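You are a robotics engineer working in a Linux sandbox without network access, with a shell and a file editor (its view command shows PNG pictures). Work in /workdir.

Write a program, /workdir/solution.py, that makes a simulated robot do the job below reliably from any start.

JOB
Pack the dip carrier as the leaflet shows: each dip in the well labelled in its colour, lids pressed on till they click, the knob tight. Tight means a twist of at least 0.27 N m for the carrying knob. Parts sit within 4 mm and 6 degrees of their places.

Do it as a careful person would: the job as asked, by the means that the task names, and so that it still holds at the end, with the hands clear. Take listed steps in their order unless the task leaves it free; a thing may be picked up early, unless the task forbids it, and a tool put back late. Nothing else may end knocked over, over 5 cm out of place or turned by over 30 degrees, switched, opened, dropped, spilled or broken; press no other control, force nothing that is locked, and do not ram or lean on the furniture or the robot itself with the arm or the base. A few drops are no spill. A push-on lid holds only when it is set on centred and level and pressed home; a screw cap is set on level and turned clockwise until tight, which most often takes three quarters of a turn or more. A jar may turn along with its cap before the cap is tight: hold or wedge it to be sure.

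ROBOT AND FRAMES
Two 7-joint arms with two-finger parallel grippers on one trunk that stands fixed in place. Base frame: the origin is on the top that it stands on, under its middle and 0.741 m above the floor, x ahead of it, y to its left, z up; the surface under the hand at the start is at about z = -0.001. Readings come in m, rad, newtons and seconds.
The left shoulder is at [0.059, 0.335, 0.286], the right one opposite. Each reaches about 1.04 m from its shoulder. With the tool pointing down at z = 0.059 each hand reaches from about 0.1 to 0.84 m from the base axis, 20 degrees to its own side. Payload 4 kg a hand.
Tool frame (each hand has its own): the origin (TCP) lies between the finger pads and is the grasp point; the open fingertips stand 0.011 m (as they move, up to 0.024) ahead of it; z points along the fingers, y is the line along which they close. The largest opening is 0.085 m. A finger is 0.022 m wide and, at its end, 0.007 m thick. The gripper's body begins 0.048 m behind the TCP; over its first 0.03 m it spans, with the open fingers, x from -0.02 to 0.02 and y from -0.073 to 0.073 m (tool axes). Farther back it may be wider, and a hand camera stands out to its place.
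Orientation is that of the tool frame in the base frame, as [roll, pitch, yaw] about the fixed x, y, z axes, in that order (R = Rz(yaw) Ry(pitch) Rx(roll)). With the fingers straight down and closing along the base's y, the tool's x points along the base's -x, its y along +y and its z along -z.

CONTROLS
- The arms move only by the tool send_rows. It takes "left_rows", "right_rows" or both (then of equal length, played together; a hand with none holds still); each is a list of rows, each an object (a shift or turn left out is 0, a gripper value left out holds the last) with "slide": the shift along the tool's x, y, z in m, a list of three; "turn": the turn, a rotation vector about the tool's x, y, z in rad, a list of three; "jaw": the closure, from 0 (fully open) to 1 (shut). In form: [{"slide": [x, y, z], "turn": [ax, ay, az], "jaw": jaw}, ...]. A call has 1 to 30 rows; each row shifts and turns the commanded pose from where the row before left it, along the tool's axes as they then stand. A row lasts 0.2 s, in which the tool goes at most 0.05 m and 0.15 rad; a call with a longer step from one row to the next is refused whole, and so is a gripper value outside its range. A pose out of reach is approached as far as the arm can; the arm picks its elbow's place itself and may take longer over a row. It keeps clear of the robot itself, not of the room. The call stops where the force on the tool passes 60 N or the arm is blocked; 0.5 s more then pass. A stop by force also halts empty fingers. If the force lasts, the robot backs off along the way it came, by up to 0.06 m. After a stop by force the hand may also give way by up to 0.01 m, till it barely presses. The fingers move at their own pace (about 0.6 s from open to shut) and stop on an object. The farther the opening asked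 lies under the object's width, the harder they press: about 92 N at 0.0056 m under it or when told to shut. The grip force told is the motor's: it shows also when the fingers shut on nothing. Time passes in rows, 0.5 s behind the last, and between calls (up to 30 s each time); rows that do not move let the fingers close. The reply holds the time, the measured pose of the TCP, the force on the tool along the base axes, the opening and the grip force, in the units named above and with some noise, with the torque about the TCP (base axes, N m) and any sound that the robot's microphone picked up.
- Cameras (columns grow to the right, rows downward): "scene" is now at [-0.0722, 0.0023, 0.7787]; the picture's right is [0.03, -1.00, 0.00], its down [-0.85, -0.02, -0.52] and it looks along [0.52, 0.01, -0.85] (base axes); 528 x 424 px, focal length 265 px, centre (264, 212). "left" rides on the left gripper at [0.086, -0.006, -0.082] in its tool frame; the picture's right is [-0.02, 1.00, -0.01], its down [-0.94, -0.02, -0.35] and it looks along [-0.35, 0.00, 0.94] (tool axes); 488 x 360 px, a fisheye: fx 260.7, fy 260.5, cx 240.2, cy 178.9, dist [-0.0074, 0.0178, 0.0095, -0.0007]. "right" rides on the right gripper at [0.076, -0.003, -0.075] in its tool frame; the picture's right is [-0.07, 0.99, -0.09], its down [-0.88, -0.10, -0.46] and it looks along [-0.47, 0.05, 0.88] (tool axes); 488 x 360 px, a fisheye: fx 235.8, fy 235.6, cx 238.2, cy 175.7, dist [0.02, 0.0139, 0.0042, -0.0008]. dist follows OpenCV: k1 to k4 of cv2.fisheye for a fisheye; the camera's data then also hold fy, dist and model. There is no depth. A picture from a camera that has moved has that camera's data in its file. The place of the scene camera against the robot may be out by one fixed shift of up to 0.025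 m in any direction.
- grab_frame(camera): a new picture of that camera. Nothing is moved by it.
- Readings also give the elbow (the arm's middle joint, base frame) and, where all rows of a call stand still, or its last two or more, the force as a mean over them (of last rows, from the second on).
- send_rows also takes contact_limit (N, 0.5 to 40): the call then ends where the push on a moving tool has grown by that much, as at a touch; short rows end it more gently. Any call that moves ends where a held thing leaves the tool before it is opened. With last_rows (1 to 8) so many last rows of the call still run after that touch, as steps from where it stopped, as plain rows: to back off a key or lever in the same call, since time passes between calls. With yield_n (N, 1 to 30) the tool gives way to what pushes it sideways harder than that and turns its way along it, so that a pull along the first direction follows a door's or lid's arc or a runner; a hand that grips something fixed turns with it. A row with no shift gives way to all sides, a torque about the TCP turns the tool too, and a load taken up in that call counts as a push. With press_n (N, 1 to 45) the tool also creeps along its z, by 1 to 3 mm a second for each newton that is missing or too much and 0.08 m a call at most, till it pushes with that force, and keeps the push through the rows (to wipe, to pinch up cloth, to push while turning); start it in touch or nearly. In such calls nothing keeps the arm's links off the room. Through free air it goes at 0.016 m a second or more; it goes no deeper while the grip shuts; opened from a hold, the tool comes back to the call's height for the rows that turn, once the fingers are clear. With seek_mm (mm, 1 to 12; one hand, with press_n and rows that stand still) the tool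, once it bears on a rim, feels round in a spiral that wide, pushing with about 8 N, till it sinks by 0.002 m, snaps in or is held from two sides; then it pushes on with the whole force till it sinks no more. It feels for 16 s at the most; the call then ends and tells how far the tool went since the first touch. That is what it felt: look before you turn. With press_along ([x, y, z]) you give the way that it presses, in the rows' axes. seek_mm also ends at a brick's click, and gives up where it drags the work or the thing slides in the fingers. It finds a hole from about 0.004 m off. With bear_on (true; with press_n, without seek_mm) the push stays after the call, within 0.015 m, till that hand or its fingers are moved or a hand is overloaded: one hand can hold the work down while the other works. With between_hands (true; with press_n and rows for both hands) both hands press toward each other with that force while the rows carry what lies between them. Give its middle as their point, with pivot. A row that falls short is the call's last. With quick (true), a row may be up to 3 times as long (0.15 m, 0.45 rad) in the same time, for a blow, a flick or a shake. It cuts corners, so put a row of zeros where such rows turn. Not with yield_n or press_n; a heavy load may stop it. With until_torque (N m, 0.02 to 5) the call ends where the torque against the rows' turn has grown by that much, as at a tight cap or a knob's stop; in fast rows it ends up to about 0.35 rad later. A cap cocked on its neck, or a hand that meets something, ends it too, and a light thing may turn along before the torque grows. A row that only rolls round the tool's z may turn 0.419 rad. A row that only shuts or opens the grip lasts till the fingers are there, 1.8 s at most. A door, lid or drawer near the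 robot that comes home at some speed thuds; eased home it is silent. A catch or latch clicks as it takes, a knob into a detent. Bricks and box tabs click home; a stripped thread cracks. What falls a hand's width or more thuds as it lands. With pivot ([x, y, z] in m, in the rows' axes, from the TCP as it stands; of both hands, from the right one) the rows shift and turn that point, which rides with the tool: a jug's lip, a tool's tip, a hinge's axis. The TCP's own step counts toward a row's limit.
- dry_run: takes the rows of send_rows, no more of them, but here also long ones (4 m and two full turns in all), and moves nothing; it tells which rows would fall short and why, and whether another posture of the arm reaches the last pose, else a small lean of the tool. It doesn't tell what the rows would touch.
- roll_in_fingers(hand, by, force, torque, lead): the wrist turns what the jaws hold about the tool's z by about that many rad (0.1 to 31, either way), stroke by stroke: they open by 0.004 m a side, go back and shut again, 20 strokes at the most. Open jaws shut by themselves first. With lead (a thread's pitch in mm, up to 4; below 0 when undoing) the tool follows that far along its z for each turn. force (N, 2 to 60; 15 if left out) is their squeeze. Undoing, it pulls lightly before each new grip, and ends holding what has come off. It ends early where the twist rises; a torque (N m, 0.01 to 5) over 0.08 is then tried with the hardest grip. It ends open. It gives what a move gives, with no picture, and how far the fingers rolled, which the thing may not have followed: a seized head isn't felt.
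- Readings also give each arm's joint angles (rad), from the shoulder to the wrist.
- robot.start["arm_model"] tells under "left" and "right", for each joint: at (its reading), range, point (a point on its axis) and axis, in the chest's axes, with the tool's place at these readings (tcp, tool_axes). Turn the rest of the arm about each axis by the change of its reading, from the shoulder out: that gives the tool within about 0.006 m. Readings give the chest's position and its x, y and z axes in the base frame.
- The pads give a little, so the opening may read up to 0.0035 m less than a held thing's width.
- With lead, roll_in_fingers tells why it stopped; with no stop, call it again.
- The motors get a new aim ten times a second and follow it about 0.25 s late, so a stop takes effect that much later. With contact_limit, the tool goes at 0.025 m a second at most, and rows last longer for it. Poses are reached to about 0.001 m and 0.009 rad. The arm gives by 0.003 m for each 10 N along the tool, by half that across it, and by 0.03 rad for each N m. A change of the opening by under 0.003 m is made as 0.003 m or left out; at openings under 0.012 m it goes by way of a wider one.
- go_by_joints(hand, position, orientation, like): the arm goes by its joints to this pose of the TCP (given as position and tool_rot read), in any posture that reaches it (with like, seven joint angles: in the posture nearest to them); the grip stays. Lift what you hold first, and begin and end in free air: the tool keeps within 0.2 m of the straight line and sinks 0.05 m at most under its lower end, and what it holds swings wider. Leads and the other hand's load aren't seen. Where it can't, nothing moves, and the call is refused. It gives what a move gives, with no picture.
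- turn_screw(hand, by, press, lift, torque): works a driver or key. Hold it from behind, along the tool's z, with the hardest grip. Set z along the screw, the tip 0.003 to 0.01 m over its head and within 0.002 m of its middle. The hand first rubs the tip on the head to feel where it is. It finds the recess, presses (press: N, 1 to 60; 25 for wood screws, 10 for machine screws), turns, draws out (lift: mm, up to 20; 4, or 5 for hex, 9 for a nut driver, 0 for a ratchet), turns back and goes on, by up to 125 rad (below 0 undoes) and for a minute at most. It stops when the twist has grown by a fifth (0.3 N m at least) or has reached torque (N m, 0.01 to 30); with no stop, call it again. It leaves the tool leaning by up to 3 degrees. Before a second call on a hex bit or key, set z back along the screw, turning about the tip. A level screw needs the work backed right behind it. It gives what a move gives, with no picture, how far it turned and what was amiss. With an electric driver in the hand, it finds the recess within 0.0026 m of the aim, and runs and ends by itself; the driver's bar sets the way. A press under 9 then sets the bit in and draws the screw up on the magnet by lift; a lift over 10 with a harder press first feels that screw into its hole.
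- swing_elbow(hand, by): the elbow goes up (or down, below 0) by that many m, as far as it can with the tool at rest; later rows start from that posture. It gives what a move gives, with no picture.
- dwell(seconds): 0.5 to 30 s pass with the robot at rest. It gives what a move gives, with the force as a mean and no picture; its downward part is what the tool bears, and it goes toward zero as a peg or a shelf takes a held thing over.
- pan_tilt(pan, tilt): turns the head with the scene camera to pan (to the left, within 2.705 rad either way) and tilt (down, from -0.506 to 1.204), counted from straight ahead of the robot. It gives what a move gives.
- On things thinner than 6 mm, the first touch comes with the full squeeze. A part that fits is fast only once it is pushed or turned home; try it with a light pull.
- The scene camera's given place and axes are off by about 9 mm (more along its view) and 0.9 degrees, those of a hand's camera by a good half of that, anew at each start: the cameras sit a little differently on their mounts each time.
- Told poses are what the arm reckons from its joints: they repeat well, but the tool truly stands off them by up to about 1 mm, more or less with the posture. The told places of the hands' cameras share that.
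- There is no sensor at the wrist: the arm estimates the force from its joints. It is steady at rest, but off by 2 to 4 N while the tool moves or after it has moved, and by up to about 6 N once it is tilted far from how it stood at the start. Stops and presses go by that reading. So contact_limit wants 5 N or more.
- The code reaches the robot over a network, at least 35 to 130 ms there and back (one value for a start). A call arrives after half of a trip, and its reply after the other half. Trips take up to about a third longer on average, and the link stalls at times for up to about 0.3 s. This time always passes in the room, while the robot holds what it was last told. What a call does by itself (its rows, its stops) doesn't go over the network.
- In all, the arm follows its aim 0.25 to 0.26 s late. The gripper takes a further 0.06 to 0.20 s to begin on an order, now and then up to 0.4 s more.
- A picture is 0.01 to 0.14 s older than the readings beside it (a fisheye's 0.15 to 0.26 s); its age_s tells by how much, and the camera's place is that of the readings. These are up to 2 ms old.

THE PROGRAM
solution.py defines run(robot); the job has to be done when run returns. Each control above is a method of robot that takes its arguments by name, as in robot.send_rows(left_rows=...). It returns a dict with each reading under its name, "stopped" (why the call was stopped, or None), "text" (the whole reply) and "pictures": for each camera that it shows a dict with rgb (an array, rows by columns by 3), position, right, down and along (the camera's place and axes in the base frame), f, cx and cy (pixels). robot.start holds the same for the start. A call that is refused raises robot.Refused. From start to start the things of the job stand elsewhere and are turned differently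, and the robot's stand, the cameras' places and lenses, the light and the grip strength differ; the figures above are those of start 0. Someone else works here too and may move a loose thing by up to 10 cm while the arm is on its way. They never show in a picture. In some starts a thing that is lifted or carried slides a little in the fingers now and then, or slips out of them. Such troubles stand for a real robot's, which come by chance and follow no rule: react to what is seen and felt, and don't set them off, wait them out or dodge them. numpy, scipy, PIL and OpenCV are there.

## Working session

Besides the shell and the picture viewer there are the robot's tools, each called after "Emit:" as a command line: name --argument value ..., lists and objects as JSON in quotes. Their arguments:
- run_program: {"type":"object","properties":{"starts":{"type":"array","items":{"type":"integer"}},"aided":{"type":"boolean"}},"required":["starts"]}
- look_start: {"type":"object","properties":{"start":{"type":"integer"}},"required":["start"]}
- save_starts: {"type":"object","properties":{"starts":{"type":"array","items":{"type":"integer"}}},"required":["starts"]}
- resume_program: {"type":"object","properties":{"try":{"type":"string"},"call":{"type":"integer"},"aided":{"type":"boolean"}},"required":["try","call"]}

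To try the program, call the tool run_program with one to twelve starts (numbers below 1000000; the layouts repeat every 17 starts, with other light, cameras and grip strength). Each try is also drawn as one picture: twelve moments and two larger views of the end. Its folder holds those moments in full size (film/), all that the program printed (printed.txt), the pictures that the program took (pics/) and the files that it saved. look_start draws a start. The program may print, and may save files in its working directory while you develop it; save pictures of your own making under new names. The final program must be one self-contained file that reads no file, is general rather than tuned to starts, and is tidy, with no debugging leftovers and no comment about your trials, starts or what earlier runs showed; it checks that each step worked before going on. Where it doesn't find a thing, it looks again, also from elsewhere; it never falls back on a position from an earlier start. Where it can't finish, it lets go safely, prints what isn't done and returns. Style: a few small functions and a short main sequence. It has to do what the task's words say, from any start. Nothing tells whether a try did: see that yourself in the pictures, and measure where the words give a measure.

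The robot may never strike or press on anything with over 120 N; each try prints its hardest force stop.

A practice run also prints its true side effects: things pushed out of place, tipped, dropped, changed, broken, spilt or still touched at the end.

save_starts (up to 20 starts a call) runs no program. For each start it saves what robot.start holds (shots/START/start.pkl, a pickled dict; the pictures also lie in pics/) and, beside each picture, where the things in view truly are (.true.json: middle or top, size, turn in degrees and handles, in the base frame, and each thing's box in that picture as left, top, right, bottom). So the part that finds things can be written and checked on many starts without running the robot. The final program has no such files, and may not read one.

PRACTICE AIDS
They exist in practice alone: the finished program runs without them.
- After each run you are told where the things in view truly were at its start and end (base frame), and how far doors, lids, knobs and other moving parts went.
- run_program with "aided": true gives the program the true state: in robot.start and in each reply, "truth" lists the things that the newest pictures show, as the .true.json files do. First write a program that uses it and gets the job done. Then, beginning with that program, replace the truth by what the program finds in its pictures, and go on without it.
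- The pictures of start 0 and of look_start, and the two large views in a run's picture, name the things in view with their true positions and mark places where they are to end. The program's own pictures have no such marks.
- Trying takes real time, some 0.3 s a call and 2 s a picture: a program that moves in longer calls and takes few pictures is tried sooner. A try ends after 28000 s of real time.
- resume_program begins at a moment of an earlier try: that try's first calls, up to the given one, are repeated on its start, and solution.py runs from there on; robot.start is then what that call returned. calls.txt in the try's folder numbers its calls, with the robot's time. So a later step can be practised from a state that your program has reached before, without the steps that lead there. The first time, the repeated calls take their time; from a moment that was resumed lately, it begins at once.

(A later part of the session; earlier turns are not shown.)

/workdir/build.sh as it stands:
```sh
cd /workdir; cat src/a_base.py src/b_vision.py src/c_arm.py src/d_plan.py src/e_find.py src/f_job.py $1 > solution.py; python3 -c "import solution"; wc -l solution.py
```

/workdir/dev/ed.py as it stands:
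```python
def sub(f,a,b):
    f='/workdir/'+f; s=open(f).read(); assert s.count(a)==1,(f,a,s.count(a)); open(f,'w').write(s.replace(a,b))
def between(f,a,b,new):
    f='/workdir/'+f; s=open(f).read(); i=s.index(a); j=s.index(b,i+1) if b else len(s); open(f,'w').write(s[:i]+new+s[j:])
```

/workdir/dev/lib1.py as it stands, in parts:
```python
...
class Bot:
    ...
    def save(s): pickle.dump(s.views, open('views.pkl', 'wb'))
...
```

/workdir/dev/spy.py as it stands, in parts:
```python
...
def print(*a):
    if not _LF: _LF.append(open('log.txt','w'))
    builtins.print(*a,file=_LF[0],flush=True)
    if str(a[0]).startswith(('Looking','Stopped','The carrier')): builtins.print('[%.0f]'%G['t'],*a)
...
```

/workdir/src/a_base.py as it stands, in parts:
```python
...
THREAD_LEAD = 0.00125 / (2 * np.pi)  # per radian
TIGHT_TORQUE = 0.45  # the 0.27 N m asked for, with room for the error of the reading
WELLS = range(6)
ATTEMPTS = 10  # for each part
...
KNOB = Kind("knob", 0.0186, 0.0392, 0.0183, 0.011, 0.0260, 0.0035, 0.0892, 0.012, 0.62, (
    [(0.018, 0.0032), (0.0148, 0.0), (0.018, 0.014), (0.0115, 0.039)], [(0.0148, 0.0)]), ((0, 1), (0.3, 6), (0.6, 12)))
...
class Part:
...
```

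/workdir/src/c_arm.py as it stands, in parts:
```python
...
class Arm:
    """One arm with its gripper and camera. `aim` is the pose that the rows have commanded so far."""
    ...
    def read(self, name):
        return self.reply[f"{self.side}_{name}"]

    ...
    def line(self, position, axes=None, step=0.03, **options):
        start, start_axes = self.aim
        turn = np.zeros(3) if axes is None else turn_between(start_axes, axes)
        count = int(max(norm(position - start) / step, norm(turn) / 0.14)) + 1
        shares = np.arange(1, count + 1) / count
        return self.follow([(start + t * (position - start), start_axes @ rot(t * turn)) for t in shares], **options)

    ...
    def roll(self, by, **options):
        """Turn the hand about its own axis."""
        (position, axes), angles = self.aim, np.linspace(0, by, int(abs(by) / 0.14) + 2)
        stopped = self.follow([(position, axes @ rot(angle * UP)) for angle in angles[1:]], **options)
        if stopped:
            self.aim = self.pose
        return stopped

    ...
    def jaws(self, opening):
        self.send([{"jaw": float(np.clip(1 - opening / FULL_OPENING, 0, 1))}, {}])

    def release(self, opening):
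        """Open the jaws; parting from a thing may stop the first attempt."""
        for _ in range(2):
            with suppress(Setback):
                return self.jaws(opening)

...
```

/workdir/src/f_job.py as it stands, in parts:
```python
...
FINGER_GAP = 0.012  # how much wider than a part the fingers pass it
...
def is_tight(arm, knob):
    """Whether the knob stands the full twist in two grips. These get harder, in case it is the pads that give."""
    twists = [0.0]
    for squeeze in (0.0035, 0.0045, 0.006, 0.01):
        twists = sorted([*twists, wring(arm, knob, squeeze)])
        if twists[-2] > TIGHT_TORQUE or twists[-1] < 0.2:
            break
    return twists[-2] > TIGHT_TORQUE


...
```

View /workdir/runs/070_start2006/film.png

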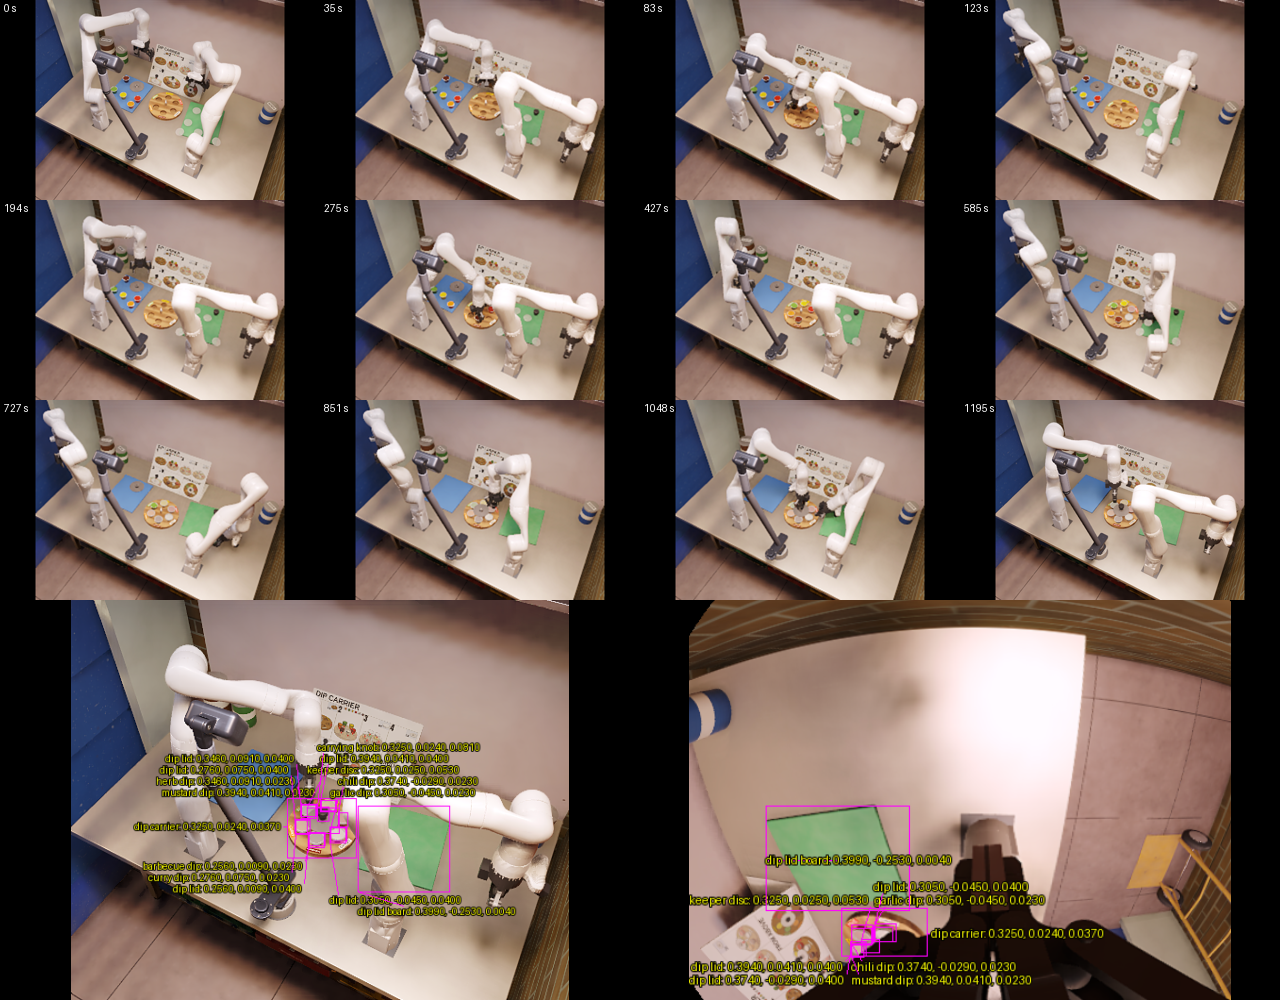

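```bash
cd /workdir && cat > dev/wr1.py <<'EOF'


def mkarm(robot, side):
    arm = Arm.__new__(Arm)
    arm.robot, arm.side, arm.heard, arm.reply = robot, side, [], robot.start
    arm.aim = arm.pose
    return arm

def rel(robot, arm):
    T = robot.grab_frame(camera=arm.side).get('truth') or []
    g = lambda n: [t for t in T if t['name'].endswith(n)]
    return [('rel', (c['yaw'] - k['yaw']) % 360, 'carrier', c['yaw'], c['centre'][:2], k['centre'][2]) for c in g('carrier') for k in g('knob')]

def run(robot):
    print(robot.start["text"])
    side = "right" if "right_grip_width" in robot.start and robot.start["right_grip_width"] > 0.02 else "left"
    arm = mkarm(robot, side)
    W = arm.read("grip_width") - 0.012
    for squeeze in (0.0035, 0.0045, 0.006, 0.01) * 2:
        start, slack, seq = arm.aim, arm.read("ft_torque")[2], []
        try:
            arm.jaws(W - squeeze)
            seq.append(("grip", arm.read("gripper_force"), arm.read("grip_width"), arm.read("ft_torque")[2]))
            for _ in range(6):
                arm.roll(0.08)
                seq.append(arm.read("ft_torque")[2])
                if arm.read("ft_torque")[2] - slack > TIGHT_TORQUE + 0.1:
                    break
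        except Slip as e:
            seq.append("SLIP")
        loaded = arm.read("ft_torque")[2]
        arm.release(W + FINGER_GAP)
        after = arm.read("ft_torque")[2]
        arm.line(*start)
        print(squeeze, "slack", slack, seq, "after", after, "twist %.2f" % (loaded - after), rel(robot, arm), arm.heard)
EOF
sh build.sh dev/wr1.py
```

```text
1485 solution.py
```

Emit:
resume_program --try "070_start2007" --call 617 --aided true

```text
start 2007: the program ran to its end; ended at 1065 s after 73 calls; force stops 0; side effects: dips carrier is still touched; picture: runs/071_start2007/film.png
truly, at the start (base frame, m): dip carrier middle [0.413, 0.116, 0.029], turned -109.0 degrees; barbecue dip middle [0.535, 0.466, 0.02], turned -132.0 degrees; garlic dip middle [0.328, 0.47, 0.02], turned -82.0 degrees; chili dip middle [0.344, 0.298, 0.02], turned 71.0 degrees; mustard dip middle [0.398, 0.274, 0.02], turned -147.0 degrees; herb dip middle [0.349, 0.386, 0.02], turned -165.0 degrees; curry dip middle [0.436, 0.438, 0.02], turned 149.0 degrees; keeper disc middle [0.53, 0.317, 0.01], turned 170.0 degrees; dip lid middle [0.293, -0.093, 0.008], turned 78.0 degrees; dip lid middle [0.494, -0.26, 0.008], turned 22.0 degrees; dip lid middle [0.298, -0.222, 0.008], turned -157.0 degrees; dip lid middle [0.403, -0.082, 0.008], turned -137.0 degrees; dip lid middle [0.414, -0.18, 0.008], turned 122.0 degrees; dip lid middle [0.363, -0.249, 0.008], turned 21.0 degrees; carrying knob middle [0.484, -0.187, 0.022], turned -102.0 degrees; dip lid board middle [0.401, -0.187, -0.002], turned -95.0 degrees
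truly, at the end (base frame, m): dip carrier middle [0.415, 0.119, 0.029], turned -109.0 degrees; barbecue dip middle [0.351, 0.14, 0.016], turned 159.0 degrees; garlic dip middle [0.365, 0.075, 0.016], turned -127.0 degrees; chili dip middle [0.43, 0.053, 0.016], turned 27.0 degrees; mustard dip middle [0.48, 0.097, 0.016], turned -169.0 degrees; herb dip middle [0.465, 0.163, 0.016], turned 165.0 degrees; curry dip middle [0.402, 0.185, 0.016], turned 111.0 degrees; keeper disc middle [0.415, 0.119, 0.045], turned 68.0 degrees; dip lid middle [0.365, 0.075, 0.032], turned 109.0 degrees; dip lid middle [0.48, 0.097, 0.032], turned 37.0 degrees; dip lid middle [0.402, 0.185, 0.032], turned -157.0 degrees; dip lid middle [0.43, 0.053, 0.032], turned -92.0 degrees; dip lid middle [0.351, 0.14, 0.032], turned 160.0 degrees; dip lid middle [0.465, 0.163, 0.032], turned 119.0 degrees; carrying knob middle [0.415, 0.119, 0.071], turned 105.0 degrees; dip lid board middle [0.401, -0.187, -0.002], turned -95.0 degrees
time_s: 999.9
left_position: [0.4128, 0.1156, 0.0902]
left_tool_rot: [-3.14, -0.002, 1.379]
left_force: [1.1, 0.4, 0.1]
left_ft_torque: [-0.28, 0.11, 0.05]
left_grip_width: 0.0467
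left_gripper_force: 0.1
left_joint angles: [0.339, 0.569, -0.29, 1.918, 0.244, 0.691, -2.154]
left_elbow: [0.2742, 0.2602, 0.641]
right_position: [0.3789, 0.0178, 0.0382]
right_tool_rot: [-3.133, 0.639, -1.828]
right_force: [-0.5, -3.3, 23.6]
right_still pressing with: 25
right_ft_torque: [0.16, 0.13, 0.48]
right_grip_width: 0.0
right_gripper_force: 21.3
right_joint angles: [0.534, 0.735, -0.033, 2.29, -2.299, 0.541, -0.11]
right_elbow: [0.3051, -0.1909, 0.5982]
left joints allow a turn about the tool's z of: [6.109, -2.269]
chest position: [-0.0001, -0.0001, 0.2859]
chest axes: [[1.0, 0.0, 0.0003], [0.0, 1.0, 0.0], [-0.0003, 0.0, 1.0]]
0.0035 slack 0.05 [('grip', 18.1, 0.0357, 0.01), 0.29, 0.09, 0.04, 0.21, 0.29, 0.36] after -0.07 twist 0.43 [('rel', 139.0, 'carrier', -108.0, [0.415, 0.119], 0.071)] []
0.0045 slack 0.04 [('grip', 17.6, 0.0348, 0.03), 0.44, 0.4, 0.32, 0.17, 0.17, 0.36] after -0.04 twist 0.40 [('rel', 141.0, 'carrier', -108.0, [0.415, 0.119], 0.071)] []
0.006 slack 0.16 [('grip', 18.1, 0.0351, 0.12), 0.33, 0.39, 0.33, 0.34, 0.23, 0.39] after 0.05 twist 0.34 [('rel', 141.0, 'carrier', -108.0, [0.415, 0.119], 0.071)] []
0.01 slack 0.08 [('grip', 26.8, 0.0351, 0.08), 0.55, 0.69] after 0.16 twist 0.53 [('rel', 144.0, 'carrier', -108.0, [0.415, 0.119], 0.071)] []
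0.0035 slack 0.18 [('grip', 18.4, 0.0351, 0.21), 0.41, 0.53, 0.39, 0.4, 0.35, 0.39] after 0.11 twist 0.28 [('rel', 145.0, 'carrier', -108.0, [0.415, 0.119], 0.071)] []
0.0045 slack -0.03 [('grip', 18.1, 0.0357, -0.08), 0.35, 0.48, 0.44, 0.25, 0.26, 0.15] after -0.11 twist 0.26 [('rel', 145.0, 'carrier', -108.0, [0.415, 0.119], 0.071)] []
0.006 slack 0.11 [('grip', 20.2, 0.0357, 0.07), 0.47, 0.64, 0.56, 0.5, 0.42, 0.37] after 0.13 twist 0.24 [('rel', 145.0, 'carrier', -108.0, [0.415, 0.119], 0.071)] []
0.01 slack 0.16 [('grip', 27.7, 0.0357, 0.18), 0.44, 0.62, 0.82] after 0.22 twist 0.60 [('rel', 146.0, 'carrier', -109.0, [0.415, 0.119], 0.071)] []
```

```bash
cd /workdir && sed -i 's/for squeeze in (0.0035, 0.0045, 0.006, 0.01) \* 2:/for squeeze in (0.008, 0.01, 0.012, 0.014, 0.02, 0.034):/; s/^            for _ in range(6):/            seq.append(("later", arm.steady("gripper_force")))\n            for _ in range(6):/' dev/wr1.py && sh build.sh dev/wr1.py; grep -h -A1 "\] knob well" runs/0[456]*/log.txt | grep grip | sort | uniq -c | head -40
```

```text
1486 solution.py
      1      grip -0.0 mm 18.6 N
      1      grip -0.0 mm 18.7 N
      1      grip -0.0 mm 19.1 N
      1      grip -0.2 mm 18.0 N
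      1      grip -0.2 mm 18.4 N
      1      grip -0.2 mm 19.4 N
      1      grip -0.3 mm 17.8 N
      1      grip -0.3 mm 18.3 N
      1      grip -0.3 mm 21.6 N
      1      grip -0.5 mm 19.9 N
      1      grip -0.5 mm 20.6 N
      1      grip -0.6 mm 17.6 N
      1      grip -0.8 mm 17.0 N
      1      grip 0.0 mm 17.6 N
      1      grip 0.2 mm 17.1 N
```

Emit:
resume_program --try "070_start2007" --call 617 --aided true

```text
start 2007: the program ran to its end; ended at 1049 s after 57 calls; force stops 0; side effects: dips carrier is still touched; picture: runs/072_start2007/film.png
truly, at the start (base frame, m): dip carrier middle [0.413, 0.116, 0.029], turned -109.0 degrees; barbecue dip middle [0.535, 0.466, 0.02], turned -132.0 degrees; garlic dip middle [0.328, 0.47, 0.02], turned -82.0 degrees; chili dip middle [0.344, 0.298, 0.02], turned 71.0 degrees; mustard dip middle [0.398, 0.274, 0.02], turned -147.0 degrees; herb dip middle [0.349, 0.386, 0.02], turned -165.0 degrees; curry dip middle [0.436, 0.438, 0.02], turned 149.0 degrees; keeper disc middle [0.53, 0.317, 0.01], turned 170.0 degrees; dip lid middle [0.293, -0.093, 0.008], turned 78.0 degrees; dip lid middle [0.494, -0.26, 0.008], turned 22.0 degrees; dip lid middle [0.298, -0.222, 0.008], turned -157.0 degrees; dip lid middle [0.403, -0.082, 0.008], turned -137.0 degrees; dip lid middle [0.414, -0.18, 0.008], turned 122.0 degrees; dip lid middle [0.363, -0.249, 0.008], turned 21.0 degrees; carrying knob middle [0.484, -0.187, 0.022], turned -102.0 degrees; dip lid board middle [0.401, -0.187, -0.002], turned -95.0 degrees
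truly, at the end (base frame, m): dip carrier middle [0.415, 0.119, 0.029], turned -108.0 degrees; barbecue dip middle [0.351, 0.14, 0.016], turned 159.0 degrees; garlic dip middle [0.365, 0.075, 0.016], turned -127.0 degrees; chili dip middle [0.429, 0.053, 0.016], turned 27.0 degrees; mustard dip middle [0.48, 0.097, 0.016], turned -169.0 degrees; herb dip middle [0.465, 0.163, 0.016], turned 165.0 degrees; curry dip middle [0.402, 0.185, 0.016], turned 111.0 degrees; keeper disc middle [0.415, 0.119, 0.045], turned 68.0 degrees; dip lid middle [0.365, 0.075, 0.032], turned 109.0 degrees; dip lid middle [0.48, 0.097, 0.032], turned 37.0 degrees; dip lid middle [0.402, 0.185, 0.032], turned -157.0 degrees; dip lid middle [0.429, 0.053, 0.032], turned -92.0 degrees; dip lid middle [0.351, 0.14, 0.032], turned 160.0 degrees; dip lid middle [0.465, 0.163, 0.032], turned 119.0 degrees; carrying knob middle [0.415, 0.119, 0.071], turned 107.0 degrees; dip lid board middle [0.401, -0.187, -0.002], turned -95.0 degrees
time_s: 999.9
left_position: [0.4128, 0.1156, 0.0902]
left_tool_rot: [-3.14, -0.002, 1.379]
left_force: [1.1, 0.4, 0.1]
left_ft_torque: [-0.28, 0.11, 0.05]
left_grip_width: 0.0467
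left_gripper_force: 0.1
left_joint angles: [0.339, 0.569, -0.29, 1.918, 0.244, 0.691, -2.154]
left_elbow: [0.2742, 0.2602, 0.641]
right_position: [0.3789, 0.0178, 0.0382]
right_tool_rot: [-3.133, 0.639, -1.828]
right_force: [-0.5, -3.3, 23.6]
right_still pressing with: 25
right_ft_torque: [0.16, 0.13, 0.48]
right_grip_width: 0.0
right_gripper_force: 21.3
right_joint angles: [0.534, 0.735, -0.033, 2.29, -2.299, 0.541, -0.11]
right_elbow: [0.3051, -0.1909, 0.5982]
left joints allow a turn about the tool's z of: [6.109, -2.269]
chest position: [-0.0001, -0.0001, 0.2859]
chest axes: [[1.0, 0.0, 0.0003], [0.0, 1.0, 0.0], [-0.0003, 0.0, 1.0]]
0.008 slack 0.05 [('grip', 30.3, 0.0357, 0.06), ('later', np.float64(30.433333333333334)), 0.34, 0.4, 0.44, 0.4, 0.23, 0.42] after -0.12 twist 0.54 [('rel', 143.0, 'carrier', -108.0, [0.415, 0.119], 0.071)] []
0.01 slack -0.13 [('grip', 28.6, 0.0351, -0.13), ('later', np.float64(28.03333333333333)), 0.43] after -0.09 twist 0.52 [('rel', 143.0, 'carrier', -108.0, [0.415, 0.119], 0.071)] []
0.012 slack -0.09 [('grip', 31.0, 0.0351, -0.09), ('later', np.float64(30.733333333333334)), 0.46, 0.54] after -0.07 twist 0.61 [('rel', 145.0, 'carrier', -108.0, [0.415, 0.119], 0.071)] []
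0.014 slack -0.08 [('grip', 31.1, 0.0357, -0.06), ('later', np.float64(31.03333333333333)), 0.37, 0.49] after -0.05 twist 0.54 [('rel', 145.0, 'carrier', -108.0, [0.415, 0.119], 0.071)] []
0.02 slack -0.1 [('grip', 31.1, 0.0357, -0.08), ('later', np.float64(30.7)), 0.32, 0.55] after 0.08 twist 0.47 [('rel', 145.0, 'carrier', -108.0, [0.415, 0.119], 0.071)] []
0.034 slack 0.07 [('grip', 30.9, 0.0357, 0.0), ('later', np.float64(30.733333333333334)), 0.45, 0.64] after 0.12 twist 0.52 [('rel', 145.0, 'carrier', -108.0, [0.415, 0.119], 0.071)] []
```

```bash
cd /workdir && grep -n "TIGHT_TORQUE" src/*.py && python3 - <<'EOF'
exec(open('/workdir/dev/ed.py').read())
if 'TORQUE_ERROR' not in open('src/a_base.py').read():
    sub('src/a_base.py','''TIGHT_TORQUE = 0.45  # the 0.27 N m asked for, with room for the error of the reading
''','''TIGHT_TORQUE, TORQUE_ERROR = 0.27, 0.09  # N m: what is asked for, and how far one reading may be out
''')
    sub('src/f_job.py','slack > TIGHT_TORQUE + 0.1:','slack > TIGHT_TORQUE + 3 * TORQUE_ERROR:')
    sub('src/f_job.py','''    """Whether the knob stands the full twist in two grips. These get harder, in case it is the pads that give."""
    twists = [0.0]
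    for squeeze in (0.0035, 0.0045, 0.006, 0.01):
        twists = sorted([*twists, wring(arm, knob, squeeze)])
        if twists[-2] > TIGHT_TORQUE or twists[-1] < 0.2:
            break
    return twists[-2] > TIGHT_TORQUE
''','''    """Whether the knob stands much more than the twist asked for in two grips, or somewhat more in four.
    The grips get harder, in case it is the pads that give."""
    margins = np.zeros(0)
    for squeeze in (0.0035, 0.0045, 0.006, 0.012, 0.012, 0.012, 0.012):
        margins = np.append(margins, (wring(arm, knob, squeeze) - TIGHT_TORQUE) / TORQUE_ERROR)
        if sum(margins > 2) >= 2 or sum(margins > 1) >= 4:
            return True
        if margins.max() < -0.8:
            break
    return False
''')
EOF
cat > dev/wr2.py <<'EOF'


_wr = wring
def wring(arm, knob, squeeze):
    r = _wr(arm, knob, squeeze)
    print(squeeze, round(r, 2))
    return r

def run(robot):
    arm = Arm.__new__(Arm)
    arm.robot, arm.side, arm.heard, arm.reply = robot, "left", [], robot.start
    arm.aim = arm.pose
    knob = Part(KNOB, 0.0347 / 0.0366, np.zeros(3))
    for _ in range(3):
        print("tight", is_tight(arm, knob), arm.heard)
EOF
sh build.sh dev/wr2.py; grep -n "TORQUE" src/*.py
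```

```text
src/a_base.py:32:TIGHT_TORQUE = 0.45  # the 0.27 N m asked for, with room for the error of the reading
src/f_job.py:247:            if arm.read("ft_torque")[2] - slack > TIGHT_TORQUE + 0.1:
src/f_job.py:261:        if twists[-2] > TIGHT_TORQUE or twists[-1] < 0.2:
src/f_job.py:263:    return twists[-2] > TIGHT_TORQUE
1468 solution.py
src/a_base.py:32:TIGHT_TORQUE, TORQUE_ERROR = 0.27, 0.09  # N m: what is asked for, and how far one reading may be out
src/f_job.py:247:            if arm.read("ft_torque")[2] - slack > TIGHT_TORQUE + 3 * TORQUE_ERROR:
src/f_job.py:261:        margins = np.append(margins, (wring(arm, knob, squeeze) - TIGHT_TORQUE) / TORQUE_ERROR)
```

Emit:
resume_program --try "070_start2007" --call 617 --aided true

```text
start 2007: the program ran to its end; ended at 1054 s after 55 calls; force stops 0; side effects: dips carrier is still touched; picture: runs/073_start2007/film.png
truly, at the start (base frame, m): dip carrier middle [0.413, 0.116, 0.029], turned -109.0 degrees; barbecue dip middle [0.535, 0.466, 0.02], turned -132.0 degrees; garlic dip middle [0.328, 0.47, 0.02], turned -82.0 degrees; chili dip middle [0.344, 0.298, 0.02], turned 71.0 degrees; mustard dip middle [0.398, 0.274, 0.02], turned -147.0 degrees; herb dip middle [0.349, 0.386, 0.02], turned -165.0 degrees; curry dip middle [0.436, 0.438, 0.02], turned 149.0 degrees; keeper disc middle [0.53, 0.317, 0.01], turned 170.0 degrees; dip lid middle [0.293, -0.093, 0.008], turned 78.0 degrees; dip lid middle [0.494, -0.26, 0.008], turned 22.0 degrees; dip lid middle [0.298, -0.222, 0.008], turned -157.0 degrees; dip lid middle [0.403, -0.082, 0.008], turned -137.0 degrees; dip lid middle [0.414, -0.18, 0.008], turned 122.0 degrees; dip lid middle [0.363, -0.249,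 0.008], turned 21.0 degrees; carrying knob middle [0.484, -0.187, 0.022], turned -102.0 degrees; dip lid board middle [0.401, -0.187, -0.002], turned -95.0 degrees
truly, at the end (base frame, m): dip carrier middle [0.415, 0.119, 0.029], turned -109.0 degrees; barbecue dip middle [0.351, 0.14, 0.016], turned 159.0 degrees; garlic dip middle [0.365, 0.075, 0.016], turned -127.0 degrees; chili dip middle [0.429, 0.053, 0.016], turned 27.0 degrees; mustard dip middle [0.48, 0.097, 0.016], turned -169.0 degrees; herb dip middle [0.465, 0.163, 0.016], turned 165.0 degrees; curry dip middle [0.402, 0.185, 0.016], turned 111.0 degrees; keeper disc middle [0.415, 0.119, 0.045], turned 68.0 degrees; dip lid middle [0.365, 0.075, 0.032], turned 109.0 degrees; dip lid middle [0.48, 0.097, 0.032], turned 37.0 degrees; dip lid middle [0.402, 0.185, 0.032], turned -157.0 degrees; dip lid middle [0.429, 0.053, 0.032], turned -92.0 degrees; dip lid middle [0.351, 0.14, 0.032], turned 160.0 degrees; dip lid middle [0.465, 0.163, 0.032], turned 119.0 degrees; carrying knob middle [0.415, 0.119, 0.071], turned 104.0 degrees; dip lid board middle [0.401, -0.187, -0.002], turned -95.0 degrees
0.0035 0.43
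0.0045 0.32
0.006 0.41
0.012 0.48
0.012 0.67
tight True []
0.0035 0.18
tight False []
0.0035 0.17
tight False []
```

```bash
cd /workdir && sh build.sh && awk 'length>130' solution.py | wc -l && cp solution.py dev/solution_v4.py && grep -n "truth\|pickle\|open(" solution.py; tail -18 solution.py
```

```text
1453 solution.py
0
        search(bench, kind)
    bench.homes = [replace(part) for part in bench.loose]


def run(robot):
    bench = Bench(robot)
    try:
        get_bearings(bench)
        for kind in KINDS:
            while bench.vacant(kind):
                pack_one(bench, kind)
        print("The carrier is packed and its knob is tight.")
    except Setback as trouble:
        missing = [f"{len(bench.vacant(kind))} x {kind.name}" for kind in KINDS if bench.vacant(kind)]
        print(f"Stopped, since {trouble}. Not done: {', '.join(missing)}.")
    for arm in bench.arms:
        if not arm.parked:
            arm.back_off(0.08)
```

Emit:
run_program --starts '[2009,2010,2011,2012,2013,2014]'

```text
start 2009: the program ran to its end; ended at 1042 s after 631 calls; force stops 0; side effects: none; picture: runs/074_start2009/film.png
truly, at the start (base frame, m): dip carrier middle [0.347, 0.028, 0.029], turned -86.0 degrees; barbecue dip middle [0.196, 0.415, 0.018], turned 4.0 degrees; garlic dip middle [0.415, 0.388, 0.018], turned 89.0 degrees; chili dip middle [0.254, 0.239, 0.018], turned 54.0 degrees; mustard dip middle [0.2, 0.301, 0.018], turned 146.0 degrees; herb dip middle [0.321, 0.223, 0.018], turned 103.0 degrees; curry dip middle [0.31, 0.317, 0.018], turned -47.0 degrees; keeper disc middle [0.408, 0.264, 0.008], turned -127.0 degrees; dip lid middle [0.48, -0.305, 0.005], turned 138.0 degrees; dip lid middle [0.461, -0.198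, 0.005], turned 110.0 degrees; dip lid middle [0.29, -0.385, 0.005], turned 15.0 degrees; dip lid middle [0.367, -0.201, 0.005], turned 16.0 degrees; dip lid middle [0.337, -0.298, 0.005], turned -45.0 degrees; dip lid middle [0.437, -0.372, 0.005], turned -7.0 degrees; carrying knob middle [0.257, -0.223, 0.02], turned 139.0 degrees; dip lid board middle [0.386, -0.269, -0.005], turned -83.0 degrees
truly, at the end (base frame, m): dip carrier middle [0.348, 0.029, 0.029], turned -86.0 degrees; barbecue dip middle [0.276, 0.024, 0.014], turned -130.0 degrees; garlic dip middle [0.317, -0.035, 0.014], turned 23.0 degrees; chili dip middle [0.389, -0.03, 0.014], turned 31.0 degrees; mustard dip middle [0.42, 0.033, 0.014], turned 94.0 degrees; herb dip middle [0.38, 0.093, 0.014], turned 66.0 degrees; curry dip middle [0.309, 0.088, 0.014], turned -85.0 degrees; keeper disc middle [0.349, 0.03, 0.045], turned -112.0 degrees; dip lid middle [0.389, -0.03, 0.031], turned 168.0 degrees; dip lid middle [0.38, 0.093, 0.031], turned 148.0 degrees; dip lid middle [0.309, 0.088, 0.031], turned 81.0 degrees; dip lid middle [0.42, 0.033, 0.031], turned 61.0 degrees; dip lid middle [0.317, -0.035, 0.031], turned -53.0 degrees; dip lid middle [0.276, 0.024, 0.031], turned 75.0 degrees; carrying knob middle [0.348, 0.029, 0.073], turned 148.0 degrees; dip leaflet middle [0.609, 0.051, 0.123], turned -84.0 degrees
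The carrier is packed and its knob is tight.

start 2010: the program ran to its end; ended at 1165 s after 699 calls; force stops 0; side effects: none; picture: runs/074_start2010/film.png
truly, at the start (base frame, m): dip carrier middle [0.384, 0.032, 0.031], turned 103.0 degrees; barbecue dip middle [0.232, 0.414, 0.015], turned 51.0 degrees; garlic dip middle [0.412, 0.356, 0.019], turned -66.0 degrees; chili dip middle [0.253, 0.211, 0.019], turned 88.0 degrees; mustard dip middle [0.23, 0.319, 0.019], turned -37.0 degrees; herb dip middle [0.363, 0.213, 0.019], turned -111.0 degrees; curry dip middle [0.345, 0.439, 0.01], turned 119.0 degrees; keeper disc middle [0.455, 0.266, 0.009], turned 104.0 degrees; dip lid middle [0.397, -0.384, 0.003], turned -96.0 degrees; dip lid middle [0.287, -0.28, 0.006], turned -105.0 degrees; dip lid middle [0.293, -0.362, 0.006], turned -108.0 degrees; dip lid middle [0.371, -0.198, 0.006], turned -156.0 degrees; dip lid middle [0.506, -0.313, 0.006], turned -174.0 degrees; dip lid middle [0.376, -0.298, 0.006], turned 62.0 degrees; carrying knob middle [0.455, -0.204, 0.021], turned 28.0 degrees; dip leaflet middle [0.628, 0.056, 0.124], turned -84.0 degrees
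truly, at the end (base frame, m): dip carrier middle [0.385, 0.033, 0.031], turned 103.0 degrees; barbecue dip middle [0.456, 0.049, 0.016], turned -90.0 degrees; garlic dip middle [0.406, 0.102, 0.016], turned -119.0 degrees; chili dip middle [0.335, 0.085, 0.016], turned 72.0 degrees; mustard dip middle [0.312, 0.015, 0.016], turned -127.0 degrees; herb dip middle [0.363, -0.039, 0.016], turned -140.0 degrees; curry dip middle [0.435, -0.02, 0.016], turned 59.0 degrees; keeper disc middle [0.385, 0.033, 0.047], turned 119.0 degrees; dip lid middle [0.312, 0.015, 0.033], turned 77.0 degrees; dip lid middle [0.406, 0.102, 0.033], turned -119.0 degrees; dip lid middle [0.335, 0.085, 0.033], turned -48.0 degrees; dip lid middle [0.363, -0.039, 0.033], turned -170.0 degrees; dip lid middle [0.456, 0.049, 0.033], turned -93.0 degrees; dip lid middle [0.435, -0.02, 0.033], turned 84.0 degrees; carrying knob middle [0.385, 0.033, 0.076], turned 19.0 degrees; dip leaflet middle [0.628, 0.056, 0.124], turned -84.0 degrees
The carrier is packed and its knob is tight.

start 2011: the program ran to its end; ended at 1079 s after 664 calls; force stops 0; side effects: none; picture: runs/074_start2011/film.png
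truly, at the start (base frame, m): dip carrier middle [0.415, 0.02, 0.033], turned -89.0 degrees; barbecue dip middle [0.426, 0.191, 0.02], turned -68.0 degrees; garlic dip middle [0.33, 0.421, 0.016], turned 27.0 degrees; chili dip middle [0.418, 0.336, 0.02], turned 157.0 degrees; mustard dip middle [0.35, 0.228, 0.02], turned 35.0 degrees; herb dip middle [0.338, 0.297, 0.02], turned 65.0 degrees; curry dip middle [0.498, 0.341, 0.02], turned 49.0 degrees; keeper disc middle [0.53, 0.216, 0.01], turned 164.0 degrees; dip lid middle [0.285, -0.166, 0.005], turned 35.0 degrees; dip lid middle [0.317, -0.267, 0.007], turned -75.0 degrees; dip lid middle [0.254, -0.346, 0.003], turned -20.0 degrees; dip lid middle [0.409, -0.202, 0.007], turned 155.0 degrees; dip lid middle [0.452, -0.29, 0.007], turned 154.0 degrees; dip lid middle [0.544, -0.266, 0.005], turned 54.0 degrees; carrying knob middle [0.473, -0.412, 0.013], turned 168.0 degrees; dip lid board middle [0.41, -0.266, -0.003], turned -95.0 degrees
truly, at the end (base frame, m): dip carrier middle [0.414, 0.02, 0.033], turned -90.0 degrees; barbecue dip middle [0.337, 0.018, 0.018], turned -92.0 degrees; garlic dip middle [0.376, -0.047, 0.018], turned -12.0 degrees; chili dip middle [0.453, -0.046, 0.018], turned 111.0 degrees; mustard dip middle [0.491, 0.02, 0.018], turned 57.0 degrees; herb dip middle [0.451, 0.086, 0.018], turned 41.0 degrees; curry dip middle [0.376, 0.087, 0.018], turned -20.0 degrees; keeper disc middle [0.414, 0.021, 0.05], turned 74.0 degrees; dip lid middle [0.376, 0.087, 0.036], turned 92.0 degrees; dip lid middle [0.337, 0.018, 0.036], turned 29.0 degrees; dip lid middle [0.491, 0.02, 0.036], turned 47.0 degrees; dip lid middle [0.376, -0.047, 0.036], turned 131.0 degrees; dip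 lid middle [0.453, -0.046, 0.036], turned -155.0 degrees; dip lid middle [0.451, 0.086, 0.036], turned 15.0 degrees; carrying knob middle [0.414, 0.02, 0.08], turned -163.0 degrees; dip leaflet middle [0.673, -0.013, 0.125], turned -95.0 degrees
The carrier is packed and its knob is tight.

start 2012: the program ran to its end; ended at 1159 s after 714 calls; force stops 0; side effects: none; picture: runs/074_start2012/film.png
truly, at the start (base frame, m): dip carrier middle [0.402, -0.029, 0.029], turned 102.0 degrees; barbecue dip middle [0.354, 0.236, 0.019], turned -70.0 degrees; garlic dip middle [0.371, 0.16, 0.019], turned -100.0 degrees; chili dip middle [0.312, 0.175, 0.019], turned 79.0 degrees; mustard dip middle [0.509, 0.291, 0.019], turned 122.0 degrees; herb dip middle [0.371, 0.322, 0.019], turned -77.0 degrees; curry dip middle [0.317, 0.292, 0.019], turned 49.0 degrees; keeper disc middle [0.475, 0.189, 0.01], turned -110.0 degrees; dip lid middle [0.273, -0.285, 0.003], turned 128.0 degrees; dip lid middle [0.535, -0.401, 0.007], turned -102.0 degrees; dip lid middle [0.335, -0.395, 0.007], turned 129.0 degrees; dip lid middle [0.382, -0.25, 0.007], turned -71.0 degrees; dip lid middle [0.403, -0.357, 0.007], turned -165.0 degrees; dip lid middle [0.438, -0.435, 0.007], turned 20.0 degrees; carrying knob middle [0.524, -0.274, 0.021], turned -72.0 degrees; dip lid board middle [0.427, -0.333, -0.003], turned -82.0 degrees
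truly, at the end (base frame, m): dip carrier middle [0.406, -0.028, 0.029], turned 101.0 degrees; barbecue dip middle [0.473, -0.015, 0.015], turned -85.0 degrees; garlic dip middle [0.43, 0.036, 0.015], turned -147.0 degrees; chili dip middle [0.361, 0.024, 0.015], turned 26.0 degrees; mustard dip middle [0.338, -0.041, 0.015], turned 105.0 degrees; herb dip middle [0.383, -0.094, 0.015], turned -130.0 degrees; curry dip middle [0.45, -0.08, 0.015], turned 34.0 degrees; keeper disc middle [0.406, -0.027, 0.045], turned -151.0 degrees; dip lid middle [0.43, 0.036, 0.031], turned 112.0 degrees; dip lid middle [0.45, -0.08, 0.031], turned -66.0 degrees; dip lid middle [0.338, -0.041, 0.031], turned -126.0 degrees; dip lid middle [0.383, -0.094, 0.031], turned -86.0 degrees; dip lid middle [0.473, -0.015, 0.031], turned -83.0 degrees; dip lid middle [0.361, 0.024, 0.031], turned 94.0 degrees; carrying knob middle [0.406, -0.028, 0.071], turned -69.0 degrees; dip leaflet middle [0.651, -0.038, 0.125], turned -88.0 degrees
Looking again, since the dip is not where it was.
The carrier is packed and its knob is tight.

start 2013: the program ran to its end; ended at 1034 s after 613 calls; force stops 0; side effects: none; picture: runs/074_start2013/film.png
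truly, at the start (base frame, m): dip carrier middle [0.419, 0.105, 0.031], turned -88.0 degrees; barbecue dip middle [0.378, 0.293, 0.021], turned 143.0 degrees; garlic dip middle [0.378, 0.393, 0.021], turned -99.0 degrees; chili dip middle [0.317, 0.293, 0.021], turned -50.0 degrees; mustard dip middle [0.524, 0.476, 0.021], turned -179.0 degrees; herb dip middle [0.304, 0.436, 0.021], turned 80.0 degrees; curry dip middle [0.444, 0.47, 0.021], turned -10.0 degrees; keeper disc middle [0.52, 0.325, 0.012], turned 136.0 degrees; dip lid middle [0.284, -0.099, 0.006], turned 141.0 degrees; dip lid middle [0.417, -0.294, 0.009], turned -44.0 degrees; dip lid middle [0.49, -0.251, 0.009], turned -12.0 degrees; dip lid middle [0.401, -0.108, 0.009], turned -93.0 degrees; dip lid middle [0.339, -0.304, 0.009], turned 154.0 degrees; dip lid middle [0.503, -0.089, 0.009], turned -18.0 degrees; carrying knob middle [0.445, -0.181, 0.023], turned 43.0 degrees; dip pot board middle [0.415, 0.381, -0.001], turned -89.0 degrees
truly, at the end (base frame, m): dip carrier middle [0.42, 0.106, 0.031], turned -88.0 degrees; barbecue dip middle [0.35, 0.104, 0.017], turned 119.0 degrees; garlic dip middle [0.387, 0.044, 0.017], turned -174.0 degrees; chili dip middle [0.457, 0.047, 0.017], turned -103.0 degrees; mustard dip middle [0.49, 0.108, 0.017], turned 134.0 degrees; herb dip middle [0.453, 0.167, 0.017], turned -3.0 degrees; curry dip middle [0.384, 0.166, 0.017], turned -62.0 degrees; keeper disc middle [0.42, 0.107, 0.047], turned 106.0 degrees; dip lid middle [0.384, 0.166, 0.033], turned -157.0 degrees; dip lid middle [0.457, 0.047, 0.033], turned -7.0 degrees; dip lid middle [0.453, 0.167, 0.033], turned -20.0 degrees; dip lid middle [0.387, 0.044, 0.033], turned -85.0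 degrees; dip lid middle [0.35, 0.104, 0.033], turned -140.0 degrees; dip lid middle [0.49, 0.108, 0.033], turned 34.0 degrees; carrying knob middle [0.42, 0.106, 0.074], turned 10.0 degrees; dip leaflet middle [0.666, 0.088, 0.126], turned -89.0 degrees
Looking again, since the keeper disc is not where it was.
The carrier is packed and its knob is tight.

start 2014: the program ran to its end; ended at 1085 s after 690 calls; force stops 0; side effects: none; picture: runs/074_start2014/film.png
truly, at the start (base frame, m): dip carrier middle [0.413, 0.044, 0.036], turned -70.0 degrees; barbecue dip middle [0.29, 0.313, 0.027], turned 103.0 degrees; garlic dip middle [0.358, 0.413, 0.027], turned -107.0 degrees; chili dip middle [0.39, 0.301, 0.027], turned -112.0 degrees; mustard dip middle [0.451, 0.402, 0.027], turned -60.0 degrees; herb dip middle [0.38, 0.23, 0.027], turned 38.0 degrees; curry dip middle [0.301, 0.227, 0.027], turned 8.0 degrees; keeper disc middle [0.484, 0.291, 0.017], turned 11.0 degrees; dip lid middle [0.52, -0.21, 0.014], turned -161.0 degrees; dip lid middle [0.558, -0.304, 0.014], turned 1.0 degrees; dip lid middle [0.339, -0.324, 0.014], turned 50.0 degrees; dip lid middle [0.454, -0.148, 0.014], turned -101.0 degrees; dip lid middle [0.411, -0.29, 0.014], turned 148.0 degrees; dip lid middle [0.318, -0.193, 0.014], turned 30.0 degrees; carrying knob middle [0.516, -0.133, 0.029], turned 34.0 degrees; dip leaflet middle [0.674, 0.066, 0.132], turned -85.0 degrees
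truly, at the end (base frame, m): dip carrier middle [0.337, 0.04, 0.036], turned -70.0 degrees; barbecue dip middle [0.272, 0.015, 0.022], turned 13.0 degrees; garlic dip middle [0.324, -0.03, 0.022], turned 125.0 degrees; chili dip middle [0.389, -0.006, 0.022], turned 165.0 degrees; mustard dip middle [0.401, 0.063, 0.022], turned -105.0 degrees; herb dip middle [0.348, 0.107, 0.022], turned 8.0 degrees; curry dip middle [0.284, 0.083, 0.022], turned -2.0 degrees; keeper disc middle [0.337, 0.041, 0.052], turned 25.0 degrees; dip lid middle [0.401, 0.063, 0.038], turned -131.0 degrees; dip lid middle [0.284, 0.083, 0.038], turned 53.0 degrees; dip lid middle [0.389, -0.006, 0.038], turned 102.0 degrees; dip lid middle [0.348, 0.107, 0.038], turned -117.0 degrees; dip lid middle [0.324, -0.03, 0.038], turned 149.0 degrees; dip lid middle [0.272, 0.015, 0.038], turned 97.0 degrees; carrying knob middle [0.337, 0.04, 0.079], turned -156.0 degrees; dip pot board middle [0.409, 0.316, 0.004], turned -85.0 degrees
The carrier is packed and its knob is tight.
```

```bash
cd /workdir && cat runs/074_start2014/pics/$(ls runs/074_start2014/pics | grep json | sed -n 3p) | head -30; python3 - <<'EOF'
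import glob
from PIL import Image, ImageDraw
M=Image.new('RGB',(6*270,8*199))
for k,r in enumerate(['074_start2014','070_start2006']):
    F=sorted(glob.glob(f'runs/{r}/pics/*.png'),key=lambda f:int(f.split('/')[-1].split('_')[0]))
    F=[f for f in F if not f.split('/')[-1].startswith('000')][:24]
    for i,f in enumerate(F):
        im=Image.open(f).convert('RGB').resize((270,199)); ImageDraw.Draw(im).text((4,4),r[-4:]+' '+f.split('/')[-1],fill='yellow'); M.paste(im,(i%6*270,(i//6+4*k)*199))
M.save('/tmp/mcar.png')
EOF
```

```text
{"position": [-0.5346, -0.5535, 1.5289], "right": [0.5767, -0.817, 0.0], "down": [-0.644, -0.4545, -0.6153], "along": [0.5027, 0.3548, -0.7883], "f": 582.5, "cx": 264.0, "cy": 212.0, "age_s": 0.038}
```

View /tmp/mcar.png

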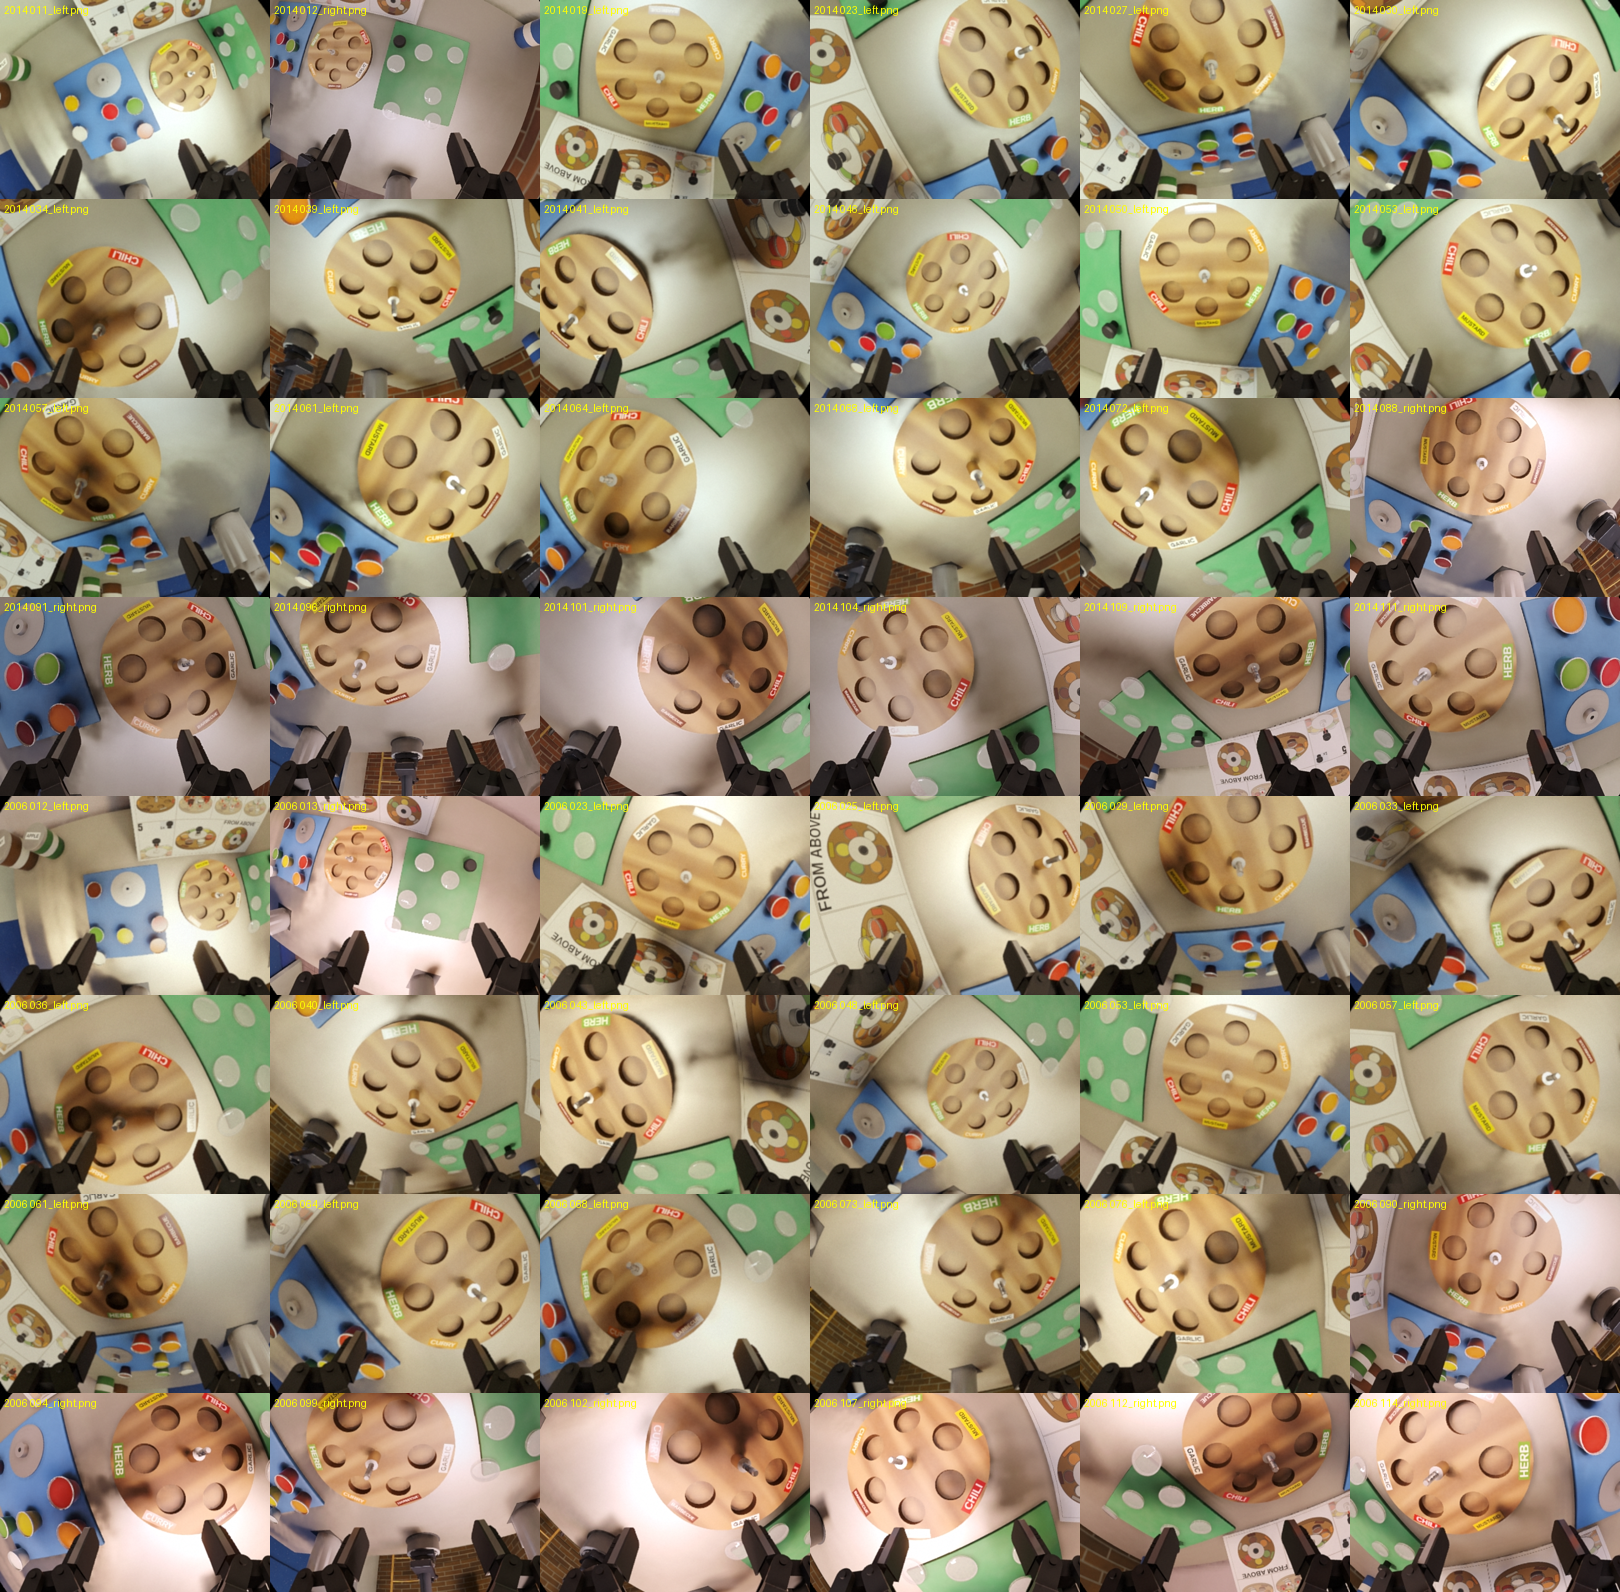

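```bash
cd /workdir && sed -n 10,28p runs/074_start2014/calls.txt | tr '\n' ';' && cat > solution.py <<'EOF'
def run(robot):
    print([l for l in robot.start["text"].splitlines() if l.startswith(("time", "left_position", "left_tool", "left_force"))])
    print([(t["centre"], t["yaw"], t.get("foot_top_z")) for t in robot.grab_frame(camera="left").get("truth") or [] if t["name"] == "dip carrier"])
EOF
```

```text
10 18.8 s grab_frame;11 22.2 s send_rows;12 25.1 s send_rows;13 27.7 s send_rows;14 30.6 s send_rows;15 30.7 s grab_frame;16 33.3 s send_rows;17 34.4 s send_rows;18 34.5 s grab_frame;19 37.0 s send_rows;20 39.0 s send_rows;21 39.0 s grab_frame;22 41.6 s send_rows;23 42.8 s send_rows;24 42.8 s grab_frame;25 45.4 s send_rows;26 46.8 s send_rows;27 46.8 s grab_frame;28 49.5 s send_rows;
```

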